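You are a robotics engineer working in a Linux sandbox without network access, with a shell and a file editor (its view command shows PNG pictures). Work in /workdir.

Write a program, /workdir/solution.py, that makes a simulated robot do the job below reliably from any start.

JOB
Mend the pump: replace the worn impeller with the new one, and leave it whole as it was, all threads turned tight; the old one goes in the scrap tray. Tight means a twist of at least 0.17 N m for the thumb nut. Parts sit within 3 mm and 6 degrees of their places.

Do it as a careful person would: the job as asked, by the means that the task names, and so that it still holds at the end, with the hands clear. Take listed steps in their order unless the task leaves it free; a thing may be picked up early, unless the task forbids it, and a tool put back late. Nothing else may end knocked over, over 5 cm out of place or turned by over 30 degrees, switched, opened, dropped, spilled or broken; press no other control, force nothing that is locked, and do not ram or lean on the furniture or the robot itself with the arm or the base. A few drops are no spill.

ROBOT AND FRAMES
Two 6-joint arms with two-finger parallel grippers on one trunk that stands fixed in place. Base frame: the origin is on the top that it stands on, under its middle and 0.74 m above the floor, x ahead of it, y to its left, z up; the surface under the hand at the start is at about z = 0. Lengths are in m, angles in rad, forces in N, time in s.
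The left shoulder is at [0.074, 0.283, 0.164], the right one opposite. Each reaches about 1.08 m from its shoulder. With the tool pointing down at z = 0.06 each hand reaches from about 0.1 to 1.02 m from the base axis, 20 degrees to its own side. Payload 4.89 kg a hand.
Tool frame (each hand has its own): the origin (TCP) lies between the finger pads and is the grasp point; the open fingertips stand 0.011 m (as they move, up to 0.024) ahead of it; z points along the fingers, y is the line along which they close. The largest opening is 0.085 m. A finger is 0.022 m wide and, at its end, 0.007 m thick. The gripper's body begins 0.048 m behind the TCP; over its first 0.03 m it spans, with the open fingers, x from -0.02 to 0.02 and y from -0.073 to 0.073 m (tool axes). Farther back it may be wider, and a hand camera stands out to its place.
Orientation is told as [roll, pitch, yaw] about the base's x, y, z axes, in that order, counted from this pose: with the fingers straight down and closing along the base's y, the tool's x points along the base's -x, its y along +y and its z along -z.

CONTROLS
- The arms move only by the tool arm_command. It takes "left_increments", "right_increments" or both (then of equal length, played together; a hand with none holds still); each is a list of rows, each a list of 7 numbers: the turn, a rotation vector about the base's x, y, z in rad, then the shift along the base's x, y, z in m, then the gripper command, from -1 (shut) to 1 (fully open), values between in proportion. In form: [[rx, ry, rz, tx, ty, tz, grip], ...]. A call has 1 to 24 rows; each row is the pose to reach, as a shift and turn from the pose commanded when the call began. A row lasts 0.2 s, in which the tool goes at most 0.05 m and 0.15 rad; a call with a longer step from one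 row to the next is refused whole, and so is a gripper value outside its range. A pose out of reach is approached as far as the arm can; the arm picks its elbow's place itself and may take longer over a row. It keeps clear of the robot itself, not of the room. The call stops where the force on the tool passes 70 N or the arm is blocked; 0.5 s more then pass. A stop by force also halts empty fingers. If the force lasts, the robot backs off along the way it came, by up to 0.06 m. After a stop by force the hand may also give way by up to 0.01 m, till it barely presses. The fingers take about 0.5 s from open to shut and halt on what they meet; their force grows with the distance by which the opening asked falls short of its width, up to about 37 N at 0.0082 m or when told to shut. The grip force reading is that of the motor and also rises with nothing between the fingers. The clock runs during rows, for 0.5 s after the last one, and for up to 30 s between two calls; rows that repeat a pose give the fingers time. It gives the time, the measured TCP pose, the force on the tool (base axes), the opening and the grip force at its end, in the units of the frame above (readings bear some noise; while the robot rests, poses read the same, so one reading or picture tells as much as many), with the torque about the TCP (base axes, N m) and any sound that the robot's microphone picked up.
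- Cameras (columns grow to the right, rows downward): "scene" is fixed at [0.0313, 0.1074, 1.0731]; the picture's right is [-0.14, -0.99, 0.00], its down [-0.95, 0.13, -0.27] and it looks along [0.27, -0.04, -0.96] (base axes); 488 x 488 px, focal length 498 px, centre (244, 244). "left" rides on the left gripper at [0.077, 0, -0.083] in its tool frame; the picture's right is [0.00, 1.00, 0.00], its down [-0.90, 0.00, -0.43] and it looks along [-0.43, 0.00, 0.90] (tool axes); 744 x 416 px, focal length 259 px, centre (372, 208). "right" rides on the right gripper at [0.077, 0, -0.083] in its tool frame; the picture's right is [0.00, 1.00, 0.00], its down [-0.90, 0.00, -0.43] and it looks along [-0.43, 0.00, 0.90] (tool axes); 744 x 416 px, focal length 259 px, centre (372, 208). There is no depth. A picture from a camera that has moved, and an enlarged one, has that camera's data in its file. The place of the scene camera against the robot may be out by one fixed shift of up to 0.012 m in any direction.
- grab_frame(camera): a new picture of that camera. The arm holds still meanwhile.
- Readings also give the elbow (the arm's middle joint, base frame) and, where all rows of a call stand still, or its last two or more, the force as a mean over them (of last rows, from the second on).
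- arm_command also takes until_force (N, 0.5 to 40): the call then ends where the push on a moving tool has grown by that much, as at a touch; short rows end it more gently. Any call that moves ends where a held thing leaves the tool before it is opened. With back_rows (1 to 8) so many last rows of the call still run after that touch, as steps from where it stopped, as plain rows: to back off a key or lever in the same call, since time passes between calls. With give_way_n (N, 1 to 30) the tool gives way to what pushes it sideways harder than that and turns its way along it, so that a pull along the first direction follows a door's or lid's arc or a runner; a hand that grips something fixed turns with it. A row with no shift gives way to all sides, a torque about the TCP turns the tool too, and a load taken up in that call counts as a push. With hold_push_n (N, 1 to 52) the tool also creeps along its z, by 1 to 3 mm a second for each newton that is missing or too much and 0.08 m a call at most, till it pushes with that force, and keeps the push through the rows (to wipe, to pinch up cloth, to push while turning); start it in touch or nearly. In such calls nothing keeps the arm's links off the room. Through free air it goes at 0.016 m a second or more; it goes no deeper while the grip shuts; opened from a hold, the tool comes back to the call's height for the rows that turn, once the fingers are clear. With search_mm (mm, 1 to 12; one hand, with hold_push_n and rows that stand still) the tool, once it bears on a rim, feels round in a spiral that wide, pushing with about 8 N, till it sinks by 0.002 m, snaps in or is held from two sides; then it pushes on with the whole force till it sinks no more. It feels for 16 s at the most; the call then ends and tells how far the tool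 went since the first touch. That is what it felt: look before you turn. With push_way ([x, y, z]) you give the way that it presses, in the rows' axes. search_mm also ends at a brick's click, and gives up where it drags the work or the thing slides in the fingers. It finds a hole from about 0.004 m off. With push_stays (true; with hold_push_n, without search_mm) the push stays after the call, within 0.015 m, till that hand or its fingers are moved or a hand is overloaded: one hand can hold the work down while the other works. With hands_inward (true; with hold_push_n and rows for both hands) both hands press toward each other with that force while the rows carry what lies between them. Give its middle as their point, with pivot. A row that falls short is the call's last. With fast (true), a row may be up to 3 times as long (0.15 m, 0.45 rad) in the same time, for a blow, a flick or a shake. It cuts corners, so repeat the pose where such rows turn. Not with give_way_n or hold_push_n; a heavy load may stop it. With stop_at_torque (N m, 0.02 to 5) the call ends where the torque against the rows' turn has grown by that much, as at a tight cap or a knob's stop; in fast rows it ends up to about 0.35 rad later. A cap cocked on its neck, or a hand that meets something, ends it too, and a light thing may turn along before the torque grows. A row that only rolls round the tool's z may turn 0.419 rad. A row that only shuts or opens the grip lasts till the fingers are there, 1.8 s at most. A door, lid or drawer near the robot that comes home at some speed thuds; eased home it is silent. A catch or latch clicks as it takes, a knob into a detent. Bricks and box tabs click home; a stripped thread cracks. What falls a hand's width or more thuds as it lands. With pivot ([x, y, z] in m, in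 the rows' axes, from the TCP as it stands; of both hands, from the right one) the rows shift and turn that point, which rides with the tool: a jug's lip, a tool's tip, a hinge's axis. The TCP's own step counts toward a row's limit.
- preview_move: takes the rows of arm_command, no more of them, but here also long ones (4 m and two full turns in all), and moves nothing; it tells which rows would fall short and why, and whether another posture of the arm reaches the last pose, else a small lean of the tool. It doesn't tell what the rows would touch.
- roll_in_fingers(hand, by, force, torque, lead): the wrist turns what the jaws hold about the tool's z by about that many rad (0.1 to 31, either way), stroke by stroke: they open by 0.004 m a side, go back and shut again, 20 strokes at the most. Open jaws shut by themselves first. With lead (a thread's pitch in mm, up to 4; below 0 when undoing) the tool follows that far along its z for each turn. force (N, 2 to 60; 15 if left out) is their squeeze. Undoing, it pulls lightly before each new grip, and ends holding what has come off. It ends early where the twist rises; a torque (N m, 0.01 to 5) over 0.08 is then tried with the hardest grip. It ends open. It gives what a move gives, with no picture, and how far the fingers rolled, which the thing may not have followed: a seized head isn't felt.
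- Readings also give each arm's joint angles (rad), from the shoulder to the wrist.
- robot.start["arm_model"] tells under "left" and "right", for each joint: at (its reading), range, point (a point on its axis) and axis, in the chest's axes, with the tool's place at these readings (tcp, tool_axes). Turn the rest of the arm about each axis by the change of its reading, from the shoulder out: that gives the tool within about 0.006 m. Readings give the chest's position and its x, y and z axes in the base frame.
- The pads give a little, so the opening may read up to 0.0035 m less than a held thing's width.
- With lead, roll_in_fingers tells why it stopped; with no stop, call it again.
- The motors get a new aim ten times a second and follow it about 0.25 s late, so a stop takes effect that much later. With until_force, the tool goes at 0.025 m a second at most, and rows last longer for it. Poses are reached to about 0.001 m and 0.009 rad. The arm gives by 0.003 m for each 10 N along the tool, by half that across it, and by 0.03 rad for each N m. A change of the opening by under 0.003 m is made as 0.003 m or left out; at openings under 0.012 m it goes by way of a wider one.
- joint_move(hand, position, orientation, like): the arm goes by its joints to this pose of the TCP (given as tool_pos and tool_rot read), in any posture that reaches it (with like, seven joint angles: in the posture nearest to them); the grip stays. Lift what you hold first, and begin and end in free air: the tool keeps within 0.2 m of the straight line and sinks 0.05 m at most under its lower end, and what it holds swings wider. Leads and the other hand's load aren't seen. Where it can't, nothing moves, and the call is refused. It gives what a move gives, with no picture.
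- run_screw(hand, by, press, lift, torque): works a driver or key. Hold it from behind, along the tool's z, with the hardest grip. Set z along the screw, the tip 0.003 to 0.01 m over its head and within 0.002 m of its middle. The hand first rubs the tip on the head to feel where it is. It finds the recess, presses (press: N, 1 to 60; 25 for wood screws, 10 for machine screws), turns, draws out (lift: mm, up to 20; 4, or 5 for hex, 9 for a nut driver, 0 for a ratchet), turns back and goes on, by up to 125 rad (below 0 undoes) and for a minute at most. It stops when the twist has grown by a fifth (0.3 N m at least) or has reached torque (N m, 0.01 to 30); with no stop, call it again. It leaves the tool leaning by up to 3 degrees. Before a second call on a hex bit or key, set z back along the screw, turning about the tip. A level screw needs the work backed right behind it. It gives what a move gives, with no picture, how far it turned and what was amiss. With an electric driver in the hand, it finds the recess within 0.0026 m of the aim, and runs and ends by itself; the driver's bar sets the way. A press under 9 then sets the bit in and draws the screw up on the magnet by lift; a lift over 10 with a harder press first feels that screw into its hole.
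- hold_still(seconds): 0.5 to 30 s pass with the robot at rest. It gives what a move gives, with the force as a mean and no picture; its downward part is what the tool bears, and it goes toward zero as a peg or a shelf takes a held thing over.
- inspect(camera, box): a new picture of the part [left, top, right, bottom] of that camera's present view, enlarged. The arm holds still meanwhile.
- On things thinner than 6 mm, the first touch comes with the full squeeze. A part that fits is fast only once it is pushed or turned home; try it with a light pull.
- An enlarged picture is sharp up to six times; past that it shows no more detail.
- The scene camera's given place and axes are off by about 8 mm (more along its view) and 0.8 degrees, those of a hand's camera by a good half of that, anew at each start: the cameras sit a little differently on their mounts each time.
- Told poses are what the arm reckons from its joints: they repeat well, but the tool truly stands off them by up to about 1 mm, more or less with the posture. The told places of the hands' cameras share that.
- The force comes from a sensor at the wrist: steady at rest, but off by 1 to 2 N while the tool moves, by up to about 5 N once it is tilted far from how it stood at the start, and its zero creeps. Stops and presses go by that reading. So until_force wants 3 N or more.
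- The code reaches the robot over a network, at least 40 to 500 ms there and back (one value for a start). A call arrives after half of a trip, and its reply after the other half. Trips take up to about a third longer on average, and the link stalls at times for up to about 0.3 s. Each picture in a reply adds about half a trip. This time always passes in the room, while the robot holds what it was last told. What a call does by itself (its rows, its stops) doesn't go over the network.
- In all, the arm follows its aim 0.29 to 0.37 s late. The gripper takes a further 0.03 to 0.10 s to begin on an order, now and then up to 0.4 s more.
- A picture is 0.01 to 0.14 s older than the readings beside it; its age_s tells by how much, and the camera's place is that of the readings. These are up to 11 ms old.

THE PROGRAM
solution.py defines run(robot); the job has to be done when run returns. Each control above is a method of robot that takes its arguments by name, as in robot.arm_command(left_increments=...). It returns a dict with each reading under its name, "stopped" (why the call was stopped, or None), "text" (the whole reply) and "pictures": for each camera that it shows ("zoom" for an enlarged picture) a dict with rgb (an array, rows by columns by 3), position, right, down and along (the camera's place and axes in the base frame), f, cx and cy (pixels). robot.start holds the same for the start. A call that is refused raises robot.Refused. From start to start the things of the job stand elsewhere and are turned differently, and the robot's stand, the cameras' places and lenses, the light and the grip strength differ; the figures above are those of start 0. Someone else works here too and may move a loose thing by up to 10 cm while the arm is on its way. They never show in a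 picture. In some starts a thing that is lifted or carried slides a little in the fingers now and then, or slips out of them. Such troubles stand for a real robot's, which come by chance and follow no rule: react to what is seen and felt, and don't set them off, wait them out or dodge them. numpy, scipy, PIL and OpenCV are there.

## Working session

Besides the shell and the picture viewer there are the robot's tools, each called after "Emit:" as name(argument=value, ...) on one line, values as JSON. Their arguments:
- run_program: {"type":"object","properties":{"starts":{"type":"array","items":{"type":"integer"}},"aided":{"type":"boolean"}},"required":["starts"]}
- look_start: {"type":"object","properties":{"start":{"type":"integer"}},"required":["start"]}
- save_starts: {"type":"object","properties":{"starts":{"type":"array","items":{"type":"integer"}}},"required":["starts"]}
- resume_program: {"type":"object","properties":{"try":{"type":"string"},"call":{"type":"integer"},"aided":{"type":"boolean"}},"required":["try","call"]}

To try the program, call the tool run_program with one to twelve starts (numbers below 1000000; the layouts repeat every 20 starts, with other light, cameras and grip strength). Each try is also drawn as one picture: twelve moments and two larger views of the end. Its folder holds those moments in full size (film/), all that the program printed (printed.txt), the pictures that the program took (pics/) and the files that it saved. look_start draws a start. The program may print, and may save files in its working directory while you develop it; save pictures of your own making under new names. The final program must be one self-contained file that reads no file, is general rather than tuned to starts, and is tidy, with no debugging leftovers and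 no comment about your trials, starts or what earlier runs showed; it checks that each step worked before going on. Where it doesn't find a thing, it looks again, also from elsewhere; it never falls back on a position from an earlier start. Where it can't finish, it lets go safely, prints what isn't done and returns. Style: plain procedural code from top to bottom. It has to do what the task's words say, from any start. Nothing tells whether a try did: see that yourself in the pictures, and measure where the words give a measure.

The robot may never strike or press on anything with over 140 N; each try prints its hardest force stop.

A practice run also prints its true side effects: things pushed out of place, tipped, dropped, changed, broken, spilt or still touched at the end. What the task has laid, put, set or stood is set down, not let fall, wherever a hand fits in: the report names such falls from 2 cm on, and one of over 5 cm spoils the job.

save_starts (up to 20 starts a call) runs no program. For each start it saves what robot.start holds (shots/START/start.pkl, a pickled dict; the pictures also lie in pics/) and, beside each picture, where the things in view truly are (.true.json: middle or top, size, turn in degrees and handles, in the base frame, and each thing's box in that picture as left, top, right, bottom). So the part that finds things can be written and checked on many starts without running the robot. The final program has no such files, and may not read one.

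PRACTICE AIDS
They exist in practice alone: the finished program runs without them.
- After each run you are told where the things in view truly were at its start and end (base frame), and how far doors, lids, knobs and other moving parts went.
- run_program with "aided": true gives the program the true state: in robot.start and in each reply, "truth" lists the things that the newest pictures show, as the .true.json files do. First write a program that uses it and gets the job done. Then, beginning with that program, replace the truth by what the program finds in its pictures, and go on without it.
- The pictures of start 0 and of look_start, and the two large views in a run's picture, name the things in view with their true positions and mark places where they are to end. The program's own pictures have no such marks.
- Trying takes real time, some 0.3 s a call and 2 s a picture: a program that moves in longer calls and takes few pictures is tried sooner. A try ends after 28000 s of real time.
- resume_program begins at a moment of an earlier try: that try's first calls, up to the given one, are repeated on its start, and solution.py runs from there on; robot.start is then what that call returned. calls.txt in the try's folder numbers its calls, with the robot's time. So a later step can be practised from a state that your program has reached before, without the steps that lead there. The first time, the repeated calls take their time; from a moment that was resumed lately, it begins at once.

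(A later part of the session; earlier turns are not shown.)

Emit:
run_program(starts=[2,5,9,10,15], aided=true)

```text
start 2: the program ran to its end; ended at 339 s after 209 calls; force stops 0; side effects: none; picture: runs/012_start2/film.png
truly, at the start (base frame, m): roof cooler pump middle [0.148, 0.085, 0.083], turned -124.0 degrees; new impeller middle [0.268, 0.343, 0.021], turned 88.0 degrees; pump cover middle [0.142, 0.089, 0.159], turned -124.0 degrees; thumb nut middle [0.163, 0.119, 0.167], turned -124.0 degrees; thumb nut middle [0.122, 0.059, 0.167], turned -124.0 degrees; pump strainer middle [0.142, 0.089, 0.167], turned -124.0 degrees; scrap top [0.348, -0.221, 0.004], turned -89.0 degrees; pump leaflet middle [0.559, 0.145, 0.133], turned -85.0 degrees; scrap tray middle [0.348, -0.221, 0.011], turned -89.0 degrees
truly, at the end (base frame, m): roof cooler pump middle [0.148, 0.085, 0.083], turned -124.0 degrees; new impeller middle [0.268, 0.343, 0.021], turned 88.0 degrees; pump cover middle [0.36, 0.09, 0.009], turned -131.0 degrees; thumb nut middle [0.14, -0.11, 0.013], turned 95.0 degrees; thumb nut middle [0.22, -0.11, 0.013], turned 103.0 degrees; pump strainer middle [0.281, 0.208, 0.041], turned -125.0 degrees; worn impeller middle [0.348, -0.221, 0.016], turned -145.0 degrees; scrap top [0.348, -0.221, 0.004], turned -89.0 degrees; teapot crown middle [0.1, -0.24, 0.018], turned -84.0 degrees; spares board middle [0.287, 0.384, 0.01], turned -98.0 degrees; scrap tray middle [0.348, -0.221, 0.011], turned -89.0 degrees; pump leaflet middle [0.559, 0.145, 0.133], turned -85.0 degrees
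-3.7, 0.2] [0.03, -0.04, -0.03] 0.0228  None
stroke 229.7 [0.123, 0.0588, 0.2004] 2.793 [-0.3, 0.4, -0.1] [-0.06, -0.06, 0.0] 0.0228  None
stroke 237.9 [0.123, 0.059, 0.2009] 2.794 [-0.1, 0.1, 0.5] [0.0, -0.03, 0.0] 0.0224  None
nutpull [(0.2029, -0.2, None), (0.2042, -0.6, None), (0.2055, -0.2, None), (0.2073, -0.5, None)]
   TRUE [('pump cove', [0.143, 0.089, 0.159], -124.0, 0), ('thumb nut', [0.14, -0.11, 0.013], 95.0, 0), ('thumb nut', [0.123, 0.059, 0.194], -96.0, 0)]
down [0.2202, -0.1102, 0.0416] [-0.5, -0.1, 1.3] True None
down [0.3602, 0.0901, 0.0278] [-0.4, 0.2, 0.9] True None
hub t 282.6 [0.1432, 0.0887, 0.1758] [0.0, -0.003, -0.594] F [-0.3, 0.0, 0.8] T [0.01, -0.06, 0.01] o 0.0139 g 47.8 stop None []
imp pull [(0.1778, -0.6, None), (0.1797, -0.6, None), (0.1816, -0.5, None), (0.1835, -0.5, None), (0.186, -0.2, None), (0.188, -0.3, None), (0.19, 0.0, None), (0.1921, -0.2, None), (0.1944, 0.3, None)]
   TRUE [('roof cool', [0.148, 0.085, 0.083], -124.0, 0), ('worn impe', [0.143, 0.088, 0.167], -124.0, 0)]
down [0.3484, -0.2211, 0.0429] [-0.3, -0.2, 1.3] True None
{'name': 'new impeller', 'centre': [0.268, 0.343, 0.021], 'size': [0.044, 0.042, 0.024], 'yaw': 88.0, 'tilt': 0, 'foot_top_z': [0.009, 0.033]}
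SHORT t 315.8 [0.268, 0.3429, 0.0937] [0.0, -0.002, 0.29] F [-0.7, 0.3, 0.6] T [-0.02, -0.1, 0.01] o 0.0304 g 0.1 stop None []
SHORT t 316.9 [0.268, 0.343, 0.0937] [0.0, -0.002, 0.29] F [-0.5, 0.3, 0.7] T [-0.04, -0.08, 0.02] o 0.0 g 34.3 stop None []
new t 316.9 [0.268, 0.343, 0.0937] [0.0, -0.002, 0.29] F [-0.5, 0.3, 0.7] T [-0.04, -0.08, 0.02] o 0.0 g 34.3 stop None []
SHORT t 318.9 [0.2679, 0.3426, 0.3456] [0.0, -0.003, 0.29] F [-0.6, 0.1, 0.2] T [0.01, -0.09, 0.0] o 0.0 g 34.7 stop None []
SHORT t 321.6 [0.1427, 0.0881, 0.3457] [0.0, -0.004, -0.926] F [-0.3, 0.5, 0.2] T [-0.06, -0.04, -0.01] o 0.0 g 34.7 stop None []
SHORT t 323.1 [0.1428, 0.0884, 0.2511] [-0.002, 0.0, -0.925] F [-0.1, -0.2, 1.2] T [0.03, -0.03, 0.0] o 0.0 g 33.9 stop None []
SHORT t 324.2 [0.1428, 0.0886, 0.2458] [-0.002, 0.0, -0.925] F [-0.1, 0.1, 0.6] T [0.0, -0.03, 0.0] o 0.0 g 34.5 stop None []
down [0.1428, 0.0885, 0.2198] [-0.2, 0.0, 0.9] False None
imp push [(0.2181, 0.9, None), (0.2171, 0.8, None), (0.2152, 0.8, None), (0.2142, 0.8, None), (0.2119, 0.7, None), (0.2111, 0.8, None), (0.2092, 0.6, None), (0.2082, 0.5, None), (0.2059, 0.7, None), (0.205, 0.4, None)]
   TRUE [('roof cool', [0.148, 0.085, 0.083], -124.0, 0), ('new impel', [0.268, 0.343, 0.021], 88.0, 0)]

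start 5: the program ran to its end; ended at 324 s after 209 calls; force stops 0; side effects: none; picture: runs/012_start5/film.png
truly, at the start (base frame, m): roof cooler pump middle [0.34, 0.043, 0.083], turned -67.0 degrees; new impeller middle [0.328, 0.219, 0.021], turned 6.0 degrees; pump cover middle [0.334, 0.041, 0.159], turned -67.0 degrees; thumb nut middle [0.348, 0.008, 0.167], turned -67.0 degrees; pump strainer middle [0.334, 0.041, 0.167], turned -67.0 degrees; scrap top [0.306, -0.23, 0.004], turned -108.0 degrees; pump leaflet middle [0.555, 0.109, 0.133], turned -83.0 degrees; scrap tray middle [0.306, -0.23, 0.011], turned -108.0 degrees; spares board middle [0.292, 0.344, 0.01], turned -83.0 degrees
truly, at the end (base frame, m): roof cooler pump middle [0.293, 0.104, 0.083], turned 127.0 degrees; new impeller middle [0.298, 0.108, 0.149], turned 1.0 degrees; pump cover middle [0.16, 0.11, 0.009], turned 123.0 degrees; thumb nut middle [0.359, -0.131, 0.013], turned 3.0 degrees; thumb nut middle [0.42, -0.19, 0.013], turned -37.0 degrees; pump strainer middle [0.2, -0.07, 0.036], turned -67.0 degrees; worn impeller middle [0.306, -0.23, 0.016], turned 113.0 degrees; scrap top [0.306, -0.23, 0.004], turned -108.0 degrees; pump leaflet middle [0.555, 0.109, 0.133], turned -83.0 degrees; spares board middle [0.292, 0.344, 0.01], turned -83.0 degrees; scrap tray middle [0.306, -0.23, 0.011], turned -108.0 degrees; teapot crown middle [0.1, -0.24, 0.018], turned -84.0 degrees
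6, None), (0.2075, -0.6, None)]
   TRUE [('pump cove', [0.301, 0.106, 0.159], 123.0, 0), ('thumb nut', [0.321, 0.075, 0.193], -174.0, 0), ('thumb nut', [0.282, 0.137, 0.167], 123.0, 0)]
down [0.3604, -0.13, 0.0416] [0.6, 0.3, 0.4] True None
stroke 169.2 [0.2825, 0.1371, 0.1945] -2.801 [-0.3, 0.2, -0.6] [-0.02, 0.0, -0.01] 0.0224  None
stroke 177.1 [0.2823, 0.1369, 0.1958] -2.796 [-0.3, 0.6, -0.1] [-0.02, -0.04, 0.0] 0.0229  None
stroke 185.9 [0.2822, 0.1369, 0.1962] -2.794 [0.1, 0.9, -0.3] [-0.08, 0.04, 0.02] 0.0229  None
stroke 194.7 [0.2822, 0.1373, 0.1971] -2.801 [-0.1, 0.8, -0.3] [-0.05, 0.01, -0.03] 0.0224  None
stroke 203.5 [0.282, 0.1369, 0.1979] -2.794 [0.2, 0.4, -0.2] [0.0, 0.04, 0.01] 0.0229  None
stroke 212.3 [0.2822, 0.1373, 0.1991] -2.798 [0.2, 0.7, 0.0] [-0.05, 0.03, -0.03] 0.0229  None
stroke 220.2 [0.282, 0.1371, 0.2003] -2.8 [0.3, 0.5, -0.6] [-0.05, 0.04, -0.02] 0.0224  None
stroke 228.2 [0.2821, 0.1371, 0.2008] -2.801 [0.5, 0.4, 0.0] [-0.06, 0.08, 0.0] 0.0229  None
nutpull [(0.203, -1.0, None), (0.2041, -1.1, None), (0.2054, -1.7, None), (0.2071, -0.5, None)]
   TRUE [('pump cove', [0.302, 0.107, 0.159], 123.0, 0), ('thumb nut', [0.359, -0.131, 0.013], 3.0, 0), ('thumb nut', [0.282, 0.137, 0.194], 165.0, 0)]
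down [0.4202, -0.19, 0.0419] [0.4, -0.5, 0.4] True None
down [0.16, 0.1104, 0.03] [0.3, 0.3, 0.9] True None
hub t 272.8 [0.3019, 0.1073, 0.1763] [-0.002, 0.002, 0.401] F [0.5, 0.2, 0.7] T [0.0, 0.08, 0.02] o 0.0136 g 45.2 stop None []
imp pull [(0.1782, -0.6, None), (0.1802, -1.2, None), (0.1822, -0.7, None), (0.1843, -1.2, None), (0.1861, -0.9, None), (0.1881, -0.4, None), (0.1902, -0.2, None), (0.1921, -0.4, None), (0.1941, -0.7, None)]
   TRUE [('roof cool', [0.296, 0.103, 0.083], 123.0, 0), ('worn impe', [0.301, 0.107, 0.167], 123.0, 0)]
down [0.3063, -0.23, 0.0433] [0.1, 0.3, 0.4] True None
{'name': 'new impeller', 'centre': [0.328, 0.219, 0.021], 'size': [0.044, 0.042, 0.024], 'yaw': 6.0, 'tilt': 0, 'foot_top_z': [0.009, 0.033]}
new t 302.7 [0.3284, 0.2198, 0.0519] [-0.002, 0.023, 0.978] F [1.5, 5.5, 4.6] T [-0.81, 0.33, -0.19] o 0.0141 g 44.5 stop None []
down [0.2985, 0.1084, 0.1792] [0.2, 0.3, -0.2] True None
imp push [(0.1793, 1.7, None), (0.1791, 5.7, None), (0.179, 8.4, None), (0.179, 12.7, None), (0.179, 15.1, None), (0.179, 20.0, None), (0.179, 22.2, None), (0.179, 27.0, None), (0.179, 29.6, None), (0.179, 31.6, None)]
   TRUE [('roof cool', [0.293, 0.104, 0.083], 127.0, 0), ('new impel', [0.298, 0.108, 0.149], 1.0, 0)]

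start 9: the program crashed; ended at 285 s after 167 calls; force stops 2, the hardest at 85 N; side effects: none; picture: runs/012_start9/film.png
truly, at the start (base frame, m): roof cooler pump middle [0.654, -0.066, 0.083], turned 140.0 degrees; new impeller middle [0.633, -0.328, 0.021], turned -134.0 degrees; pump cover middle [0.658, -0.061, 0.159], turned 140.0 degrees; thumb nut middle [0.686, -0.085, 0.167], turned 140.0 degrees; thumb nut middle [0.631, -0.038, 0.167], turned 140.0 degrees; pump strainer middle [0.658, -0.061, 0.167], turned 140.0 degrees; scrap top [0.505, 0.17, 0.004], turned 56.0 degrees; pump leaflet middle [0.284, -0.028, 0.133], turned 90.0 degrees; scrap tray middle [0.505, 0.17, 0.011], turned 56.0 degrees; spares board middle [0.548, -0.388, 0.01], turned 85.0 degrees
truly, at the end (base frame, m): roof cooler pump middle [0.493, 0.008, 0.083], turned 133.0 degrees; new impeller middle [0.633, -0.328, 0.021], turned -134.0 degrees; pump cover middle [0.498, 0.012, 0.159], turned 133.0 degrees; thumb nut middle [0.523, -0.014, 0.167], turned 133.0 degrees; thumb nut middle [0.473, 0.039, 0.167], turned 133.0 degrees; pump strainer middle [0.498, 0.012, 0.167], turned 134.0 degrees; scrap top [0.505, 0.17, 0.004], turned 56.0 degrees; spares board middle [0.548, -0.388, 0.01], turned 85.0 degrees
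0 N
nutpull [(0.2184, -0.4, None), (0.2198, 0.1, None), (0.2209, -0.2, None), (0.2231, -0.4, None)]
SHORT t 247.9 [0.7278, -0.2025, 0.2374] [0.032, 0.024, 2.917] F [-0.2, -0.9, -0.4] T [0.13, -0.02, 0.0] o 0.0 g 48.0 stop None []
   TEXT: stops so far: 1, the hardest at 80 N
   TRUE [('pump cove', [0.749, -0.228, 0.159], 133.0, 0), ('thumb nut', [0.773, -0.254, 0.167], 133.0, 0), ('thumb nut', [0.724, -0.202, 0.167], 133.0, 0)]
SHORT t 249.3 [0.7274, -0.2025, 0.3167] [0.032, 0.024, 2.917] F [0.2, -0.2, -0.1] T [0.05, 0.04, 0.0] o 0.0 g 48.7 stop None []
   TEXT: stops so far: 1, the hardest at 80 N
STOP t 253.9 [0.8161, -0.131, 0.323] [0.026, 0.016, 0.457] F [0.3, 0.0, -0.3] T [0.0, 0.07, 0.01] o 0.0 g 48.2 stop stopped in row 20 (right hand): the arm was blocked (upper arm on something outside); the commanded pose is now the measured one []
down [0.8155, -0.1296, 0.0448] [0.2, 0.1, -0.8] True None
SHORT t 268.2 [0.7495, -0.2253, 0.2076] [-0.01, 0.005, -0.813] F [-7.0, 0.4, 51.6] T [-0.18, 0.24, 0.0] o 0.0464 g 17.6 stop None []
   TEXT: hardest press of base, trunk or arm so far: 63 N | stops so far: 2, the hardest at 80 N
SHORT t 269.6 [0.7477, -0.2271, 0.2103] [-0.006, 0.007, -0.816] F [-13.6, -5.2, 55.8] T [0.17, 0.02, 0.0] o 0.0299 g 59.2 stop None []
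   TEXT: hardest press of base, trunk or arm so far: 63 N | stops so far: 2, the hardest at 80 N
STOP t 276.1 [0.4988, 0.014, 0.2107] [-0.01, 0.019, -0.817] F [-1.4, -0.7, -11.6] T [-0.04, 0.14, 0.0] o 0.0299 g 58.5 stop stopped in row 5 (right hand): the force on the tool passed its limit at 85 N (the readings are from after the stop); the commanded pose is now the measured one []
down [0.4984, 0.0138, 0.2106] [-0.1, -0.4, -17.6] True None
Traceback (most recent call last):
  File "solution.py", line 174, in run
    try: job(robot)
         ~~~^^^^^^^
  File "solution.py", line 207, in job
    over(h,c,ys,w=0.025); fly(h,[c[0],c[1],0.21]); look(h,'worn'); look(h,'worn',[292,140,452,300]); c=C('worn impeller')
                                                                                                       ~^^^^^^^^^^^^^^^^^
  File "solution.py", line 123, in C
    def C(n): return np.array(T[n].get('centre',T[n].get('top')))
                              ~^^^
KeyError: 'worn impeller'

start 10: the program ran to its end; ended at 333 s after 209 calls; force stops 1, the hardest at 70 N; side effects: none; picture: runs/012_start10/film.png
truly, at the start (base frame, m): roof cooler pump middle [0.202, 0.043, 0.083], turned -154.0 degrees; new impeller middle [0.184, 0.305, 0.021], turned -68.0 degrees; pump cover middle [0.199, 0.048, 0.159], turned -154.0 degrees; thumb nut middle [0.232, 0.064, 0.167], turned -154.0 degrees; thumb nut middle [0.167, 0.033, 0.167], turned -154.0 degrees; pump strainer middle [0.199, 0.048, 0.167], turned -154.0 degrees; scrap top [0.298, -0.201, 0.004], turned -119.0 degrees; pump leaflet middle [0.559, 0.104, 0.133], turned -87.0 degrees; scrap tray middle [0.298, -0.201, 0.011], turned -119.0 degrees
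truly, at the end (base frame, m): roof cooler pump middle [0.203, 0.042, 0.083], turned -154.0 degrees; new impeller middle [0.184, 0.305, 0.021], turned -68.0 degrees; pump cover middle [0.123, -0.123, 0.009], turned -154.0 degrees; thumb nut middle [0.36, 0.11, 0.013], turned 106.0 degrees; thumb nut middle [0.36, 0.35, 0.022], turned 161.0 degrees; pump strainer middle [0.3, 0.211, 0.041], turned -155.0 degrees; worn impeller middle [0.2, 0.048, 0.149], turned -155.0 degrees; scrap top [0.298, -0.201, 0.004], turned -119.0 degrees; scrap tray middle [0.298, -0.201, 0.011], turned -119.0 degrees; teapot crown middle [0.1, -0.24, 0.018], turned -84.0 degrees; pump leaflet middle [0.559, 0.104, 0.133], turned -87.0 degrees; spares board middle [0.278, 0.392, 0.01], turned -94.0 degrees
.03, 0.03] o 0.0 g 49.4 stop None []
STOP t 278.1 [0.2026, 0.0535, 0.1855] [-0.002, -0.003, -1.113] F [-0.3, -0.1, 0.2] T [0.05, -0.05, 0.03] o 0.0 g 48.3 stop stopped in row 1 (left hand): the held thing left the tool; the commanded pose is now the measured one []
imp pull [(0.1855, 0.2, None), (0.1877, -0.3, None), (0.1897, -0.2, None), (0.1916, -0.3, None), (0.1938, -0.4, None), (0.1958, -0.1, None), (0.1978, -0.2, None), (0.1997, -0.4, None), (0.2018, -0.5, None)]
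   TRUE [('roof cool', [0.203, 0.042, 0.083], -154.0, 0), ('worn impe', [0.2, 0.048, 0.149], -155.0, 0)]
down [0.2976, -0.2011, 0.0298] [-0.2, -0.1, 1.0] False None
{'name': 'new impeller', 'centre': [0.184, 0.305, 0.021], 'size': [0.044, 0.042, 0.024], 'yaw': -68.0, 'tilt': 0, 'foot_top_z': [0.009, 0.033]}
SHORT t 308.7 [0.1838, 0.3048, 0.1637] [0.0, 0.004, 0.154] F [0.1, 0.0, 0.6] T [0.01, 0.03, 0.03] o 0.0296 g 0.1 stop None []
   TEXT: stops so far: 1, the hardest at 70 N
SHORT t 309.8 [0.1839, 0.3048, 0.1638] [0.0, 0.002, 0.154] F [0.0, 0.2, 0.6] T [-0.02, 0.02, 0.03] o 0.0296 g 0.1 stop None []
   TEXT: stops so far: 1, the hardest at 70 N
SHORT t 310.9 [0.1839, 0.3048, 0.1638] [0.0, 0.002, 0.154] F [0.0, 0.0, 0.4] T [0.01, 0.01, 0.04] o 0.0 g 48.4 stop None []
   TEXT: stops so far: 1, the hardest at 70 N
new t 310.9 [0.1839, 0.3048, 0.1638] [0.0, 0.002, 0.154] F [0.0, 0.0, 0.4] T [0.01, 0.01, 0.04] o 0.0 g 48.4 stop None []
SHORT t 312.9 [0.1838, 0.3049, 0.4162] [0.0, 0.0, 0.153] F [-0.1, 0.3, -0.5] T [-0.04, -0.02, 0.01] o 0.0 g 48.2 stop None []
   TEXT: stops so far: 1, the hardest at 70 N
SHORT t 315.4 [0.1996, 0.0465, 0.4162] [0.005, 0.0, -0.869] F [-0.6, 0.6, 0.2] T [-0.07, -0.08, 0.02] o 0.0 g 48.1 stop None []
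   TEXT: stops so far: 1, the hardest at 70 N
SHORT t 316.9 [0.2002, 0.0477, 0.3205] [0.003, 0.0, -0.868] F [-0.1, 0.3, 0.4] T [-0.02, -0.02, 0.04] o 0.0 g 48.2 stop None []
   TEXT: stops so far: 1, the hardest at 70 N
SHORT t 317.9 [0.2002, 0.0479, 0.3164] [0.003, -0.001, -0.868] F [-0.3, -0.1, 0.4] T [0.03, -0.03, 0.02] o 0.0 g 48.5 stop None []
   TEXT: stops so far: 1, the hardest at 70 N
down [0.2002, 0.0476, 0.2903] [-0.3, 0.0, 0.6] False None
imp push [(0.2884, 0.7, None), (0.2875, 0.6, None), (0.2855, 0.2, None), (0.2844, 0.4, None), (0.2822, 0.4, None), (0.2817, 0.6, None), (0.2794, 0.5, None), (0.2783, 0.5, None), (0.2766, 0.3, None), (0.2755, 0.4, None)]
   TRUE [('roof cool', [0.203, 0.042, 0.083], -154.0, 0), ('new impel', [0.184, 0.305, 0.021], -68.0, 0)]

start 15: the program ran to its end; ended at 318 s after 209 calls; force stops 0; side effects: none; picture: runs/012_start15/film.png
truly, at the start (base frame, m): roof cooler pump middle [0.177, 0.059, 0.083], turned -45.0 degrees; new impeller middle [0.21, 0.294, 0.021], turned -46.0 degrees; pump cover middle [0.173, 0.054, 0.159], turned -45.0 degrees; thumb nut middle [0.147, 0.08, 0.167], turned -45.0 degrees; thumb nut middle [0.198, 0.029, 0.167], turned -45.0 degrees; pump strainer middle [0.173, 0.054, 0.167], turned -45.0 degrees; scrap top [0.312, -0.224, 0.004], turned -119.0 degrees; pump leaflet middle [0.565, 0.079, 0.133], turned -90.0 degrees; scrap tray middle [0.312, -0.224, 0.011], turned -119.0 degrees
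truly, at the end (base frame, m): roof cooler pump middle [0.178, 0.059, 0.083], turned -45.0 degrees; new impeller middle [0.21, 0.294, 0.021], turned -46.0 degrees; pump cover middle [0.28, -0.07, 0.009], turned -45.0 degrees; thumb nut middle [0.36, 0.01, 0.013], turned 174.0 degrees; thumb nut middle [0.299, 0.27, 0.022], turned -156.0 degrees; pump strainer middle [0.14, -0.13, 0.036], turned -45.0 degrees; worn impeller middle [0.312, -0.224, 0.016], turned -77.0 degrees; scrap top [0.312, -0.224, 0.004], turned -119.0 degrees; teapot crown middle [0.1, -0.24, 0.018], turned -84.0 degrees; scrap tray middle [0.312, -0.224, 0.011], turned -119.0 degrees; pump leaflet middle [0.565, 0.079, 0.133], turned -90.0 degrees
33] F [1.3, 0.0, -0.2] T [0.0, 0.16, 0.01] o 0.0 g 46.2 stop None []
SHORT t 300.8 [0.196, 0.2038, 0.4265] [0.0, -0.003, 1.133] F [0.5, 0.4, -0.5] T [-0.05, 0.06, -0.01] o 0.0 g 46.2 stop None []
SHORT t 302.6 [0.1586, -0.0368, 0.4258] [0.003, -0.002, 1.01] F [1.1, 0.0, -0.6] T [0.0, 0.16, -0.01] o 0.0 g 46.5 stop None []
SHORT t 304.0 [0.1587, -0.0358, 0.3311] [0.002, 0.003, 1.007] F [1.1, 0.0, 0.4] T [0.0, 0.15, 0.0] o 0.0 g 46.4 stop None []
SHORT t 305.0 [0.1589, -0.0358, 0.3261] [0.002, 0.002, 1.007] F [1.0, 0.3, 0.1] T [-0.04, 0.13, 0.01] o 0.0 g 46.0 stop None []
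down [0.1588, -0.036, 0.3002] [1.2, 0.8, 0.0] False None
SHORT t 308.3 [0.1591, -0.0357, 0.2992] [0.002, 0.002, 1.007] F [1.2, 0.8, 0.2] T [-0.12, 0.17, 0.01] o 0.0 g 46.1 stop None []
SHORT t 309.1 [0.159, -0.0357, 0.2969] [0.002, 0.002, 1.007] F [0.9, 0.1, 0.4] T [-0.02, 0.13, 0.01] o 0.0 g 46.7 stop None []
SHORT t 310.1 [0.1588, -0.0356, 0.2959] [0.002, 0.002, 1.007] F [0.9, 0.2, 0.4] T [-0.02, 0.12, 0.01] o 0.0 g 46.7 stop None []
SHORT t 310.9 [0.159, -0.0358, 0.2948] [0.002, 0.002, 1.007] F [0.8, 0.3, 0.5] T [-0.05, 0.12, 0.01] o 0.0 g 46.3 stop None []
SHORT t 311.7 [0.1588, -0.0358, 0.2926] [0.002, 0.002, 1.007] F [0.5, 0.2, 0.5] T [-0.02, 0.06, 0.01] o 0.0 g 45.8 stop None []
SHORT t 312.6 [0.1592, -0.0357, 0.2915] [0.002, 0.002, 1.007] F [0.0, 0.1, -0.1] T [-0.02, -0.01, 0.0] o 0.0 g 46.1 stop None []
SHORT t 313.4 [0.1588, -0.0357, 0.2897] [0.002, 0.002, 1.007] F [0.0, 0.0, -0.1] T [-0.01, -0.02, 0.02] o 0.0 g 46.2 stop None []
SHORT t 314.3 [0.1587, -0.0358, 0.2885] [0.002, 0.002, 1.007] F [-0.1, -0.2, 0.1] T [0.02, -0.01, 0.01] o 0.0 g 46.0 stop None []
SHORT t 315.1 [0.1587, -0.0358, 0.2864] [0.002, 0.002, 1.007] F [0.5, -0.1, -0.2] T [0.02, 0.07, 0.01] o 0.0 g 45.9 stop None []
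SHORT t 315.9 [0.1586, -0.0357, 0.2852] [0.002, 0.002, 1.007] F [0.8, -0.1, -0.2] T [0.02, 0.1, 0.01] o 0.0 g 46.6 stop None []
imp push [(0.2992, 0.2, None), (0.2969, 0.4, None), (0.2959, 0.4, None), (0.2948, 0.5, None), (0.2926, 0.5, None), (0.2915, -0.1, None), (0.2897, -0.1, None), (0.2885, 0.1, None), (0.2864, -0.2, None), (0.2852, -0.2, None)]
   TRUE [('roof cool', [0.178, 0.059, 0.083], -45.0, 0), ('new impel', [0.21, 0.294, 0.021], -46.0, 0)]
SHORT t 317.3 [0.1586, -0.0357, 0.2852] [0.002, 0.002, 1.007] F [0.8, -0.2, -0.1] T [0.03, 0.09, 0.01] o 0.03 g 0.0 stop None []
SHORT t 318.4 [0.159, -0.0351, 0.21] [0.002, 0.003, 1.007] F [1.0, 0.1, 0.0] T [-0.01, 0.12, 0.01] o 0.03 g 0.0 stop None []
```

```bash
cd /workdir && ls && ls dev && cat dev/base.py
```

```text
dev
pics
runs
shots
solution.py
start0
base.py
e1.py
e2.py
e3.py
e4.py
e5.py
e6.py
eA.py
eB.py
eC.py
eD.py
mont.py
t1.py
t2.py
t3.py
import numpy as np, cv2
from scipy.spatial.transform import Rotation as Rot
R0 = np.diag([-1.0, 1.0, -1.0])
class S: pass
def init(robot):
    S.robot = robot; S.r = robot.start
    S.cmd = {h: pose(h) for h in ('left','right')}
    S.grip = {h: (1.0 if S.r[h+'_opening']>0.083 else (-1.0 if S.r[h+'_grasp_force']>5 else S.r[h+'_opening']/0.0425-1)) for h in ('left','right')}
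def rot(yaw=0, pitch=0, roll=0):
    return Rot.from_euler('xyz', [roll, pitch, yaw]).as_matrix() @ R0
def pose(h):
    r=S.r
    return np.array(r[h+'_tool_pos']), Rot.from_euler('xyz', r[h+'_tool_rot']).as_matrix() @ R0
def show(h, tag=''):
    r=S.r
    print(tag, 't',r['time_s'], r[h+'_tool_pos'], r[h+'_tool_rot'], 'F',r[h+'_wrist_force'], 'T',r[h+'_torque'], 'o',r[h+'_opening'], 'g',r[h+'_grasp_force'], 'stop',r['stopped'], [ (k,v) for k,v in r.items() if 'sound' in k])
def extra():
    t=' | '.join(l for l in S.r['text'].split('\n') if not l.startswith(('left','right','chest','time_s')))
    if t: print('   TEXT:', t)
def go(h, p=None, R=None, w=None, step=0.04, astep=0.13, hold=0, **kw):
    p0, Ra = S.cmd[h]
    p = p0 if p is None else np.array(p, float); R = Ra if R is None else R
    if w is not None: S.grip[h] = float(np.clip(w/0.0425-1, -1, 1))
    rv = Rot.from_matrix(R @ Ra.T).as_rotvec()
    n = max(1, int(np.ceil(max(np.linalg.norm(p-p0)/step, np.linalg.norm(rv)/astep))))
    k = 0
    while k < n:
        m = min(24-hold, n-k)
        rows = [list(rv*i/n)+list((p-p0)*i/n)+[S.grip[h]] for i in range(1, m+1)]
        k += m
        if k==n: rows += [rows[-1]]*hold
        S.r = S.robot.arm_command(**{h+'_increments': rows}, **kw)
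        if S.r['stopped'] or kw:
            S.cmd[h] = pose(h)
            if S.r['stopped']: return S.r
    if not kw: S.cmd[h] = (p, R)
    return S.r
def call(h,name,**kw):
    S.r=getattr(S.robot,name)(**kw); S.cmd[h]=pose(h); show(h,name); extra(); return S.r
def truth(name, r=None):
    t=(r or S.robot.start)['truth']
    if isinstance(t,dict): t=t.get('things',t)
    return [x for x in t if x['name']==name]
def proj(pic, P):
    d=np.asarray(P)-pic['position']
    z=d@pic['along']
    return np.stack([pic['cx']+pic['f']*(d@pic['right'])/z, pic['cy']+pic['f']*(d@pic['down'])/z],-1)
def zoom(h, P, rad):
    pic=S.robot.grab_frame(camera=h)['pictures'][h]
    u=proj(pic,P); d=(np.asarray(P)-pic['position'])@pic['along']; k=rad*pic['f']/d
    H,W=pic['rgb'].shape[:2]
    box=[int(max(0,u[0]-k)),int(max(0,u[1]-k)),int(min(W,u[0]+k)),int(min(H,u[1]+k))]
    r=S.robot.inspect(camera=h, box=box); z=r['pictures']['zoom']
    print('zoom',box,z['rgb'].shape,z['f'],z['cx'],z['cy'])
    return z
def look_pose(P, dist, yaw, pitch=0.0):
    R=rot(yaw,pitch); al=R@np.array([-0.43,0,0.903]); c=np.asarray(P)-al*dist
    return c-R@np.array([0.077,0,-0.083]), R
def tr(*names):
    t=S.robot.grab_frame(camera='scene')['truth']
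    out=[x for x in t if x['name'] in names]
    print('   TRUE',[(x['name'][:9],x['centre'],x['yaw'],x['tilt']) for x in out]); return out
def touch(h,z,f=4):
    p=S.cmd[h][0]; go(h,[p[0],p[1],z],step=0.002,until_force=f); show(h,'touch')
import pickle,time
def phi(h,p):
    s=1 if h=='left' else -1
    d=np.array(p[:2])-[0.06,0.42*s]; return np.arctan2(d[1],d[0])+s*np.arcsin(min(1,0.1333/np.hypot(*d)))
def yawof(h):
    q=S.r[h+'_joint angles']; y=S.r[h+'_tool_rot'][2]; g=(q[6]-q[0]) if h=='left' else (q[0]-q[6])
    R=S.cmd[h][1]@R0; y=np.arctan2(R[1,0],R[0,0])
    return y+2*np.pi*np.round((g-y)/(2*np.pi))
def fly(h,p,yaw=None,w=None,step=0.045,hold=0,**kw):
    p0,Ra=S.cmd[h]; y0=yawof(h); p=np.array(p,float); yaw=y0 if yaw is None else yaw
    if w is not None: S.grip[h] = float(np.clip(w/0.0425-1, -1, 1))
    d=np.linalg.norm(p-p0)
    n=max(1,int(np.ceil(max(d/step,abs(yaw-y0)/(0.14 if d>1e-6 else 0.41)))))
    way=[(p0+(p-p0)*i/n, rot(y0+(yaw-y0)*i/n)) for i in range(1,n+1)]
    way+=way[-1:]*hold
    while way:
        part,way=way[:24],way[24:]; p0,Ra=S.cmd[h]
        rows=[list(Rot.from_matrix(R@Ra.T).as_rotvec())+list(q-p0)+[S.grip[h]] for q,R in part]
        S.r=S.robot.arm_command(**{h+'_increments':rows},**kw); S.cmd[h]=part[-1]
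        if S.r['stopped']:
            S.cmd[h]=pose(h); show(h,'STOP'); return
    if np.linalg.norm(pose(h)[0]-p)>0.015: show(h,'SHORT'); extra()
LOG=[]
def snap(h,tag,box=None):
    r=S.robot.grab_frame(camera=h) if box is None else S.robot.inspect(camera=h,box=box)
    pic=list(r['pictures'].values())[0]
    LOG.append(dict(tag=tag,pic=pic,truth=r.get('truth'),read={k:v for k,v in S.r.items() if k not in('pictures','text','truth')},hand=h))
    return r
def dump():
    pickle.dump(LOG,open('log.pkl','wb'))
def side_ik(h,p,R):
    """joint angles with the wrist flipped"""
    s=1 if h=='left' else -1
    W=np.array(p)-0.242*R[:,2]; f=phi(h,W); out=np.array([np.cos(f),np.sin(f),0]); n=np.array([-out[1],out[0],0])
    u=np.cross(R[:,2],n); u/=np.linalg.norm(u)   # tool down -> outward
    u=-u
    w1=W-0.0997*u-np.array([0.06,0.42*s,0.164]); x,z=w1@out,w1[2]
    q3=np.arccos(np.clip((x*x+z*z-0.425**2-0.3922**2)/(2*0.425*0.3922),-1,1))
    q2=np.arctan2(x,z)-np.arctan2(0.3922*np.sin(q3),0.425+0.3922*np.cos(q3))
    q4=q2+q3+np.pi/2-np.arctan2(u@out,u[2]); q4=(q4+1.15)%(2*np.pi)-1.15
    q5=-np.arccos(-s*R[:,2]@n)
    q6=s*np.arctan2(u@R[:,1],-u@R[:,0])*-1
    return np.array([-s*f,q2,0,q3,q4,q5,q6]),w1+[0.06,0.42*s,0.164]
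def fk(model,q,chest=np.array([0,0,0.164])):
    R=np.eye(3);t=np.zeros(3)
    for a,p,d in zip(model['axis'],model['point'],np.array(q)-model['at']):
        Rj=Rot.from_rotvec(np.array(a)*d).as_matrix(); p=np.array(p)
        t=t+R@(p-Rj@p); R=R@Rj
    return R@model['tcp']+t+chest, R@np.array(model['tool_axes']).T
```

```bash
cd /workdir && cat dev/eD.py && ls runs && ls runs/012_start5
```

```text
T={}
def look(h,tag,box=None):
    r=snap(h,tag,box)
    n=[x for x in r['truth'] if x['name']=='thumb nut']
    for x in r['truth']: T[x['name']]=x
    if n: T['nuts']=n
    return r
def pt(*names):
    print('   TRUE',[(x['name'][:9],x['centre'],x['yaw'],x['tilt']) for x in LOG[-1]['truth'] if x['name'] in names])
def C(n): return np.array(T[n].get('centre',T[n].get('top')))
def boxd(p,x):
    a=np.radians(x['yaw']); d=p-np.array(x.get('centre',x.get('top')))[:2]; u=np.array([np.cos(a)*d[0]+np.sin(a)*d[1],-np.sin(a)*d[0]+np.cos(a)*d[1]])
    return np.linalg.norm(np.maximum(np.abs(u)-np.array(x['size'][:2])/2,0))
USED=[]
def place(h,c,sp,r):
    s=1 if h=='left' else -1; best=None
    for x in np.arange(-0.1,0.85,0.02):
      for y in np.arange(-0.45,0.45,0.02):
        p=np.array([x,y])
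        if np.hypot(*p)<0.17 or np.hypot(x-0.06,y-0.42*s)<0.30 or np.hypot(x-0.06,y+0.42*s)<0.25 or x<0.1: continue
        ok=all(boxd(p,v)>(0.10 if k=='pump leaflet' else 0.11 if k=='roof cooler pump' else r) for k,v in T.items() if k in('pump leaflet','roof cooler pump','scrap','teapot crown','spares board','new impeller'))
        if not ok or any(np.linalg.norm(p-q)<r+rr for q,rr in USED): continue
        cost=np.linalg.norm(p-c[:2])+0.3*np.hypot(x-0.06,y-0.42*s)+(0.3 if np.linalg.norm(p-c[:2]-0.15*np.array([np.cos(sp),np.sin(sp)]))<0.11 else 0)
        if best is None or cost<best[0]: best=(cost,p)
    USED.append((best[1],r)); return best[1]
def near(h,p,yaw,period=2*np.pi):
    f=phi(h,p); return f+(yaw-f+period/2)%period-period/2
def over(h,p,yaw=None,w=None,z=0.30):
    q=S.cmd[h][0]
    if q[2]<z-0.02: fly(h,[q[0],q[1],z])
    fly(h,[p[0],p[1],z],phi(h,p) if yaw is None else yaw,w=w)
def down(h,z0,z1,f=4):
    p=S.cmd[h][0]; fly(h,[p[0],p[1],z0]); go(h,[p[0],p[1],z1],step=0.003,until_force=f); S.cmd[h]=(np.array([p[0],p[1],pose(h)[0][2]]),rot(yawof(h))); print('down',S.r[h+'_tool_pos'],S.r[h+'_wrist_force'],bool(S.r['stopped']),S.r.get('heard'))
def creep(h,dz,n,tag):
    out=[]
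    for i in range(n):
        fly(h,S.cmd[h][0]+[0,0,dz]); out.append((S.r[h+'_tool_pos'][2],S.r[h+'_wrist_force'][2],S.r.get('heard')))
        if S.r.get('heard') or abs(S.r[h+'_wrist_force'][2])>42: break
    print(tag,out)
def stroke(h,a,b,dz,w,**kw):
    p=S.cmd[h][0]; fly(h,p,a,w=w); fly(h,p,a,w=0); 
    n=int(np.ceil(abs(b-a)/0.41))
    rows=[[0,0,(b-a)*i/n,0,0,dz*i/n,-1] for i in range(1,n+1)]
    try: S.r=S.robot.arm_command(**{h+'_increments':rows},**kw)
    except S.robot.Refused as e:
        print('refused',e); n=int(np.ceil(abs(b-a)/0.41)); rows=[[0,0,(b-a)*i/n,0,0,0,-1] for i in range(1,n+1)]+[[0,0,b-a,0,0,dz,-1]]
        S.r=S.robot.arm_command(**{h+'_increments':rows},**kw)
    S.cmd[h]=(p+[0,0,dz],rot(b))
    if S.r['stopped']: S.cmd[h]=pose(h); S.cmd[h]=(p,rot(yawof(h)))
    print('stroke',S.r['time_s'],S.r[h+'_tool_pos'],S.r[h+'_joint angles'][6],S.r[h+'_wrist_force'],S.r[h+'_torque'],S.r[h+'_opening'],(S.r['stopped'] or '')[:70],S.r.get('heard'))
def pinch(o,c,sp):
    e=np.array([np.cos(sp),np.sin(sp),0]); th=0.5; R=rot(sp+np.pi,-th); p=np.array([c[0],c[1],0.099])+0.057*e-0.013*R[:,2]
    a=p-0.16*R[:,2]; over(o,a,near(o,a-0.1*R[:,2],sp+np.pi),w=0.035,z=0.36); go(o,a,R); go(o,p-0.03*R[:,2]); look(o,'spout')
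    go(o,p,step=0.004,until_force=5); show(o,'at spout'); print(p,S.r[o+'_joint angles']); go(o,w=0,hold=1); show(o,'pinch'); return R
def unpinch(o,R):
    go(o,w=0.035,hold=1); go(o,S.cmd[o][0]-0.2*R[:,2]); p=S.cmd[o][0]; go(o,[p[0],p[1],0.40],rot(yawof(o))); rest(o)
def rest(o):
    p=[0.45,0.50*(1 if o=='left' else -1),0.48]; fly(o,p,phi(o,p))
def run(robot):
    init(robot)
    try: job(robot)
    finally: dump()
def job(robot):
    for x in robot.start['truth']: T[x['name']]=x
    c=C('pump strainer'); yaw=np.radians(T['pump strainer']['yaw']); sp=yaw+np.pi/2
    tip=c[:2]+0.2*np.array([np.cos(sp),np.sin(sp)])
    sc={k:abs((sp-phi(k,tip)+np.pi)%(2*np.pi)-np.pi) for k in('left','right')}; print(sc)
    h='left' if C('new impeller')[1]>0 else 'right'; o='right' if h=='left' else 'left'
    if sc[o]<0.6: h,o=o,h
    print('worker',h)
    rest(o); over(h,c,phi(h,c)+1.5,z=0.45); look(h,'survey'); over(h,c,phi(h,c)-1.5,z=0.45); look(h,'survey'); look('scene','scene')
    ps,pc,p1,p2=place(h,c,sp,0.075),place(h,c,sp,0.06),place(h,c,sp,0.035),place(h,c,sp,0.035); print(ps,pc,p1,p2)
    ys=near(h,c,sp); over(h,c,ys,w=0.045); fly(h,[c[0],c[1],0.214])
    R=pinch(o,c,sp); fly(h,S.cmd[h][0],w=0); show(h,'knob')
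    creep(h,0.002,14,'pull'); show(o); look('scene','pulled'); pt('roof cooler pump','pump strainer')
    unpinch(o,R)
    over(h,ps,near(h,ps,ys)); down(h,0.092,0.07); fly(h,S.cmd[h][0],w=0.045); fly(h,S.cmd[h][0]+[0,0,0.05]); look(h,'strainer_parked')
    c=C('pump cover'); over(h,c,phi(h,c)+2.6,w=0.085); fly(h,[c[0],c[1],0.26])
    for a in (2.6,0.5,-1.6): fly(h,S.cmd[h][0],phi(h,c)+a); look(h,'cal')
    fly(h,[c[0],c[1],0.21],phi(h,c)-2.6)
    for a in (-2.6,-0.5,1.6): fly(h,S.cmd[h][0],phi(h,c)+a); look(h,'cal')
    for k,pp in ((0,p1),(1,p2)):
        look(h,'nuts'); n=np.array(T['nuts'][k]['centre']); f=phi(h,n)
        over(h,n,f-2.8,w=0.035,z=0.23); look(h,'over_nut',[292,140,452,300]); fly(h,[n[0],n[1],0.194])
        for i in range(8): stroke(h,f-2.8,f+2.8,0.00089,0.032)
        creep(h,0.0015,4,'nutpull')
        if S.r[h+'_wrist_force'][2]<-6: print('nut stuck'); return
        fly(h,S.cmd[h][0]+[0,0,0.015]); look(h,'nut_held',[292,170,452,330]); pt('pump cover','thumb nut')
        over(h,pp); down(h,0.05,0.03); fly(h,S.cmd[h][0],w=0.035); fly(h,S.cmd[h][0]+[0,0,0.04]); look(h,'nut_parked')
        over(h,c)
    look(h,'cover'); c=C('pump cover'); yc=near(h,c,np.radians(T['pump cover']['yaw']),np.pi)
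    over(h,c,yc,w=0.045); fly(h,[c[0],c[1],0.21]); look(h,'cover'); fly(h,[c[0],c[1],0.180]); fly(h,S.cmd[h][0],w=0); fly(h,[c[0],c[1],0.21],step=0.01); look(h,'cover_held')
    over(h,pc,near(h,pc,yc)); down(h,0.04,0.02); fly(h,S.cmd[h][0],w=0.045); fly(h,S.cmd[h][0]+[0,0,0.04]); look(h,'cover_parked')
    over(h,c,ys,w=0.025); fly(h,[c[0],c[1],0.21]); look(h,'worn'); look(h,'worn',[292,140,452,300]); c=C('worn impeller')
    fly(h,[c[0],c[1],0.176]); fly(h,S.cmd[h][0],w=0); show(h,'hub'); creep(h,0.002,9,'imp pull'); look(h,'worn_held'); pt('roof cooler pump','worn impeller')
    if S.r[h+'_wrist_force'][2]<-10:
        fly(h,[c[0],c[1],0.176],step=0.005); R=pinch(o,c,sp); creep(h,0.002,14,'imp pull2'); show(o); look(h,'worn_held'); pt('roof cooler pump','worn impeller'); unpinch(o,R)
    t=C('scrap'); over(h,t); look(h,'tray'); down(h,0.055,0.03); fly(h,S.cmd[h][0],w=0.03)
    over(h,c,w=0.085); fly(h,[c[0],c[1],0.21]); look(h,'bare'); look(h,'bare',[292,140,452,300])
    go(h,*look_pose([c[0],c[1],0.15],0.14,yawof(h),-0.6)); look(h,'bare_side',[272,100,472,300]); go(h,[c[0],c[1],0.3],rot(yawof(h)))
    m=C('new impeller'); print(T['new impeller']); over(h,m); fly(h,[m[0],m[1],0.08],w=0.03); look(h,'new'); m=C('new impeller')
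    if T['new impeller']['tilt']>1: return
    fly(h,[m[0],m[1],m[2]+0.027]); fly(h,S.cmd[h][0],w=0); show(h,'new'); over(h,c); look(h,'new_held'); c=C('roof cooler pump'); a=np.radians(T['roof cooler pump']['yaw']+90); c=c-0.0065*np.array([np.cos(a),np.sin(a),0])
    fly(h,[c[0],c[1],0.205]); look(h,'new_held',[292,170,452,330]); down(h,0.2,0.174); creep(h,-0.0015,10,'imp push'); look(h,'new_in'); pt('roof cooler pump','new impeller')
    fly(h,[c[0],c[1],pose(h)[0][2]],w=0.03); fly(h,[c[0],c[1],0.21]); look(h,'new_in')
002_start0
003_start0
004_start0
005_start0
006_start0
007_start0
008_start1
008_start11
008_start2
008_start3
008_start7
008_start9
009_start0
010_start10
010_start15
011_start15
011_start8
011_start9
012_start10
012_start15
012_start2
012_start5
012_start9
calls.txt
film
film.png
log.pkl
pics
printed.txt
solution.py
```

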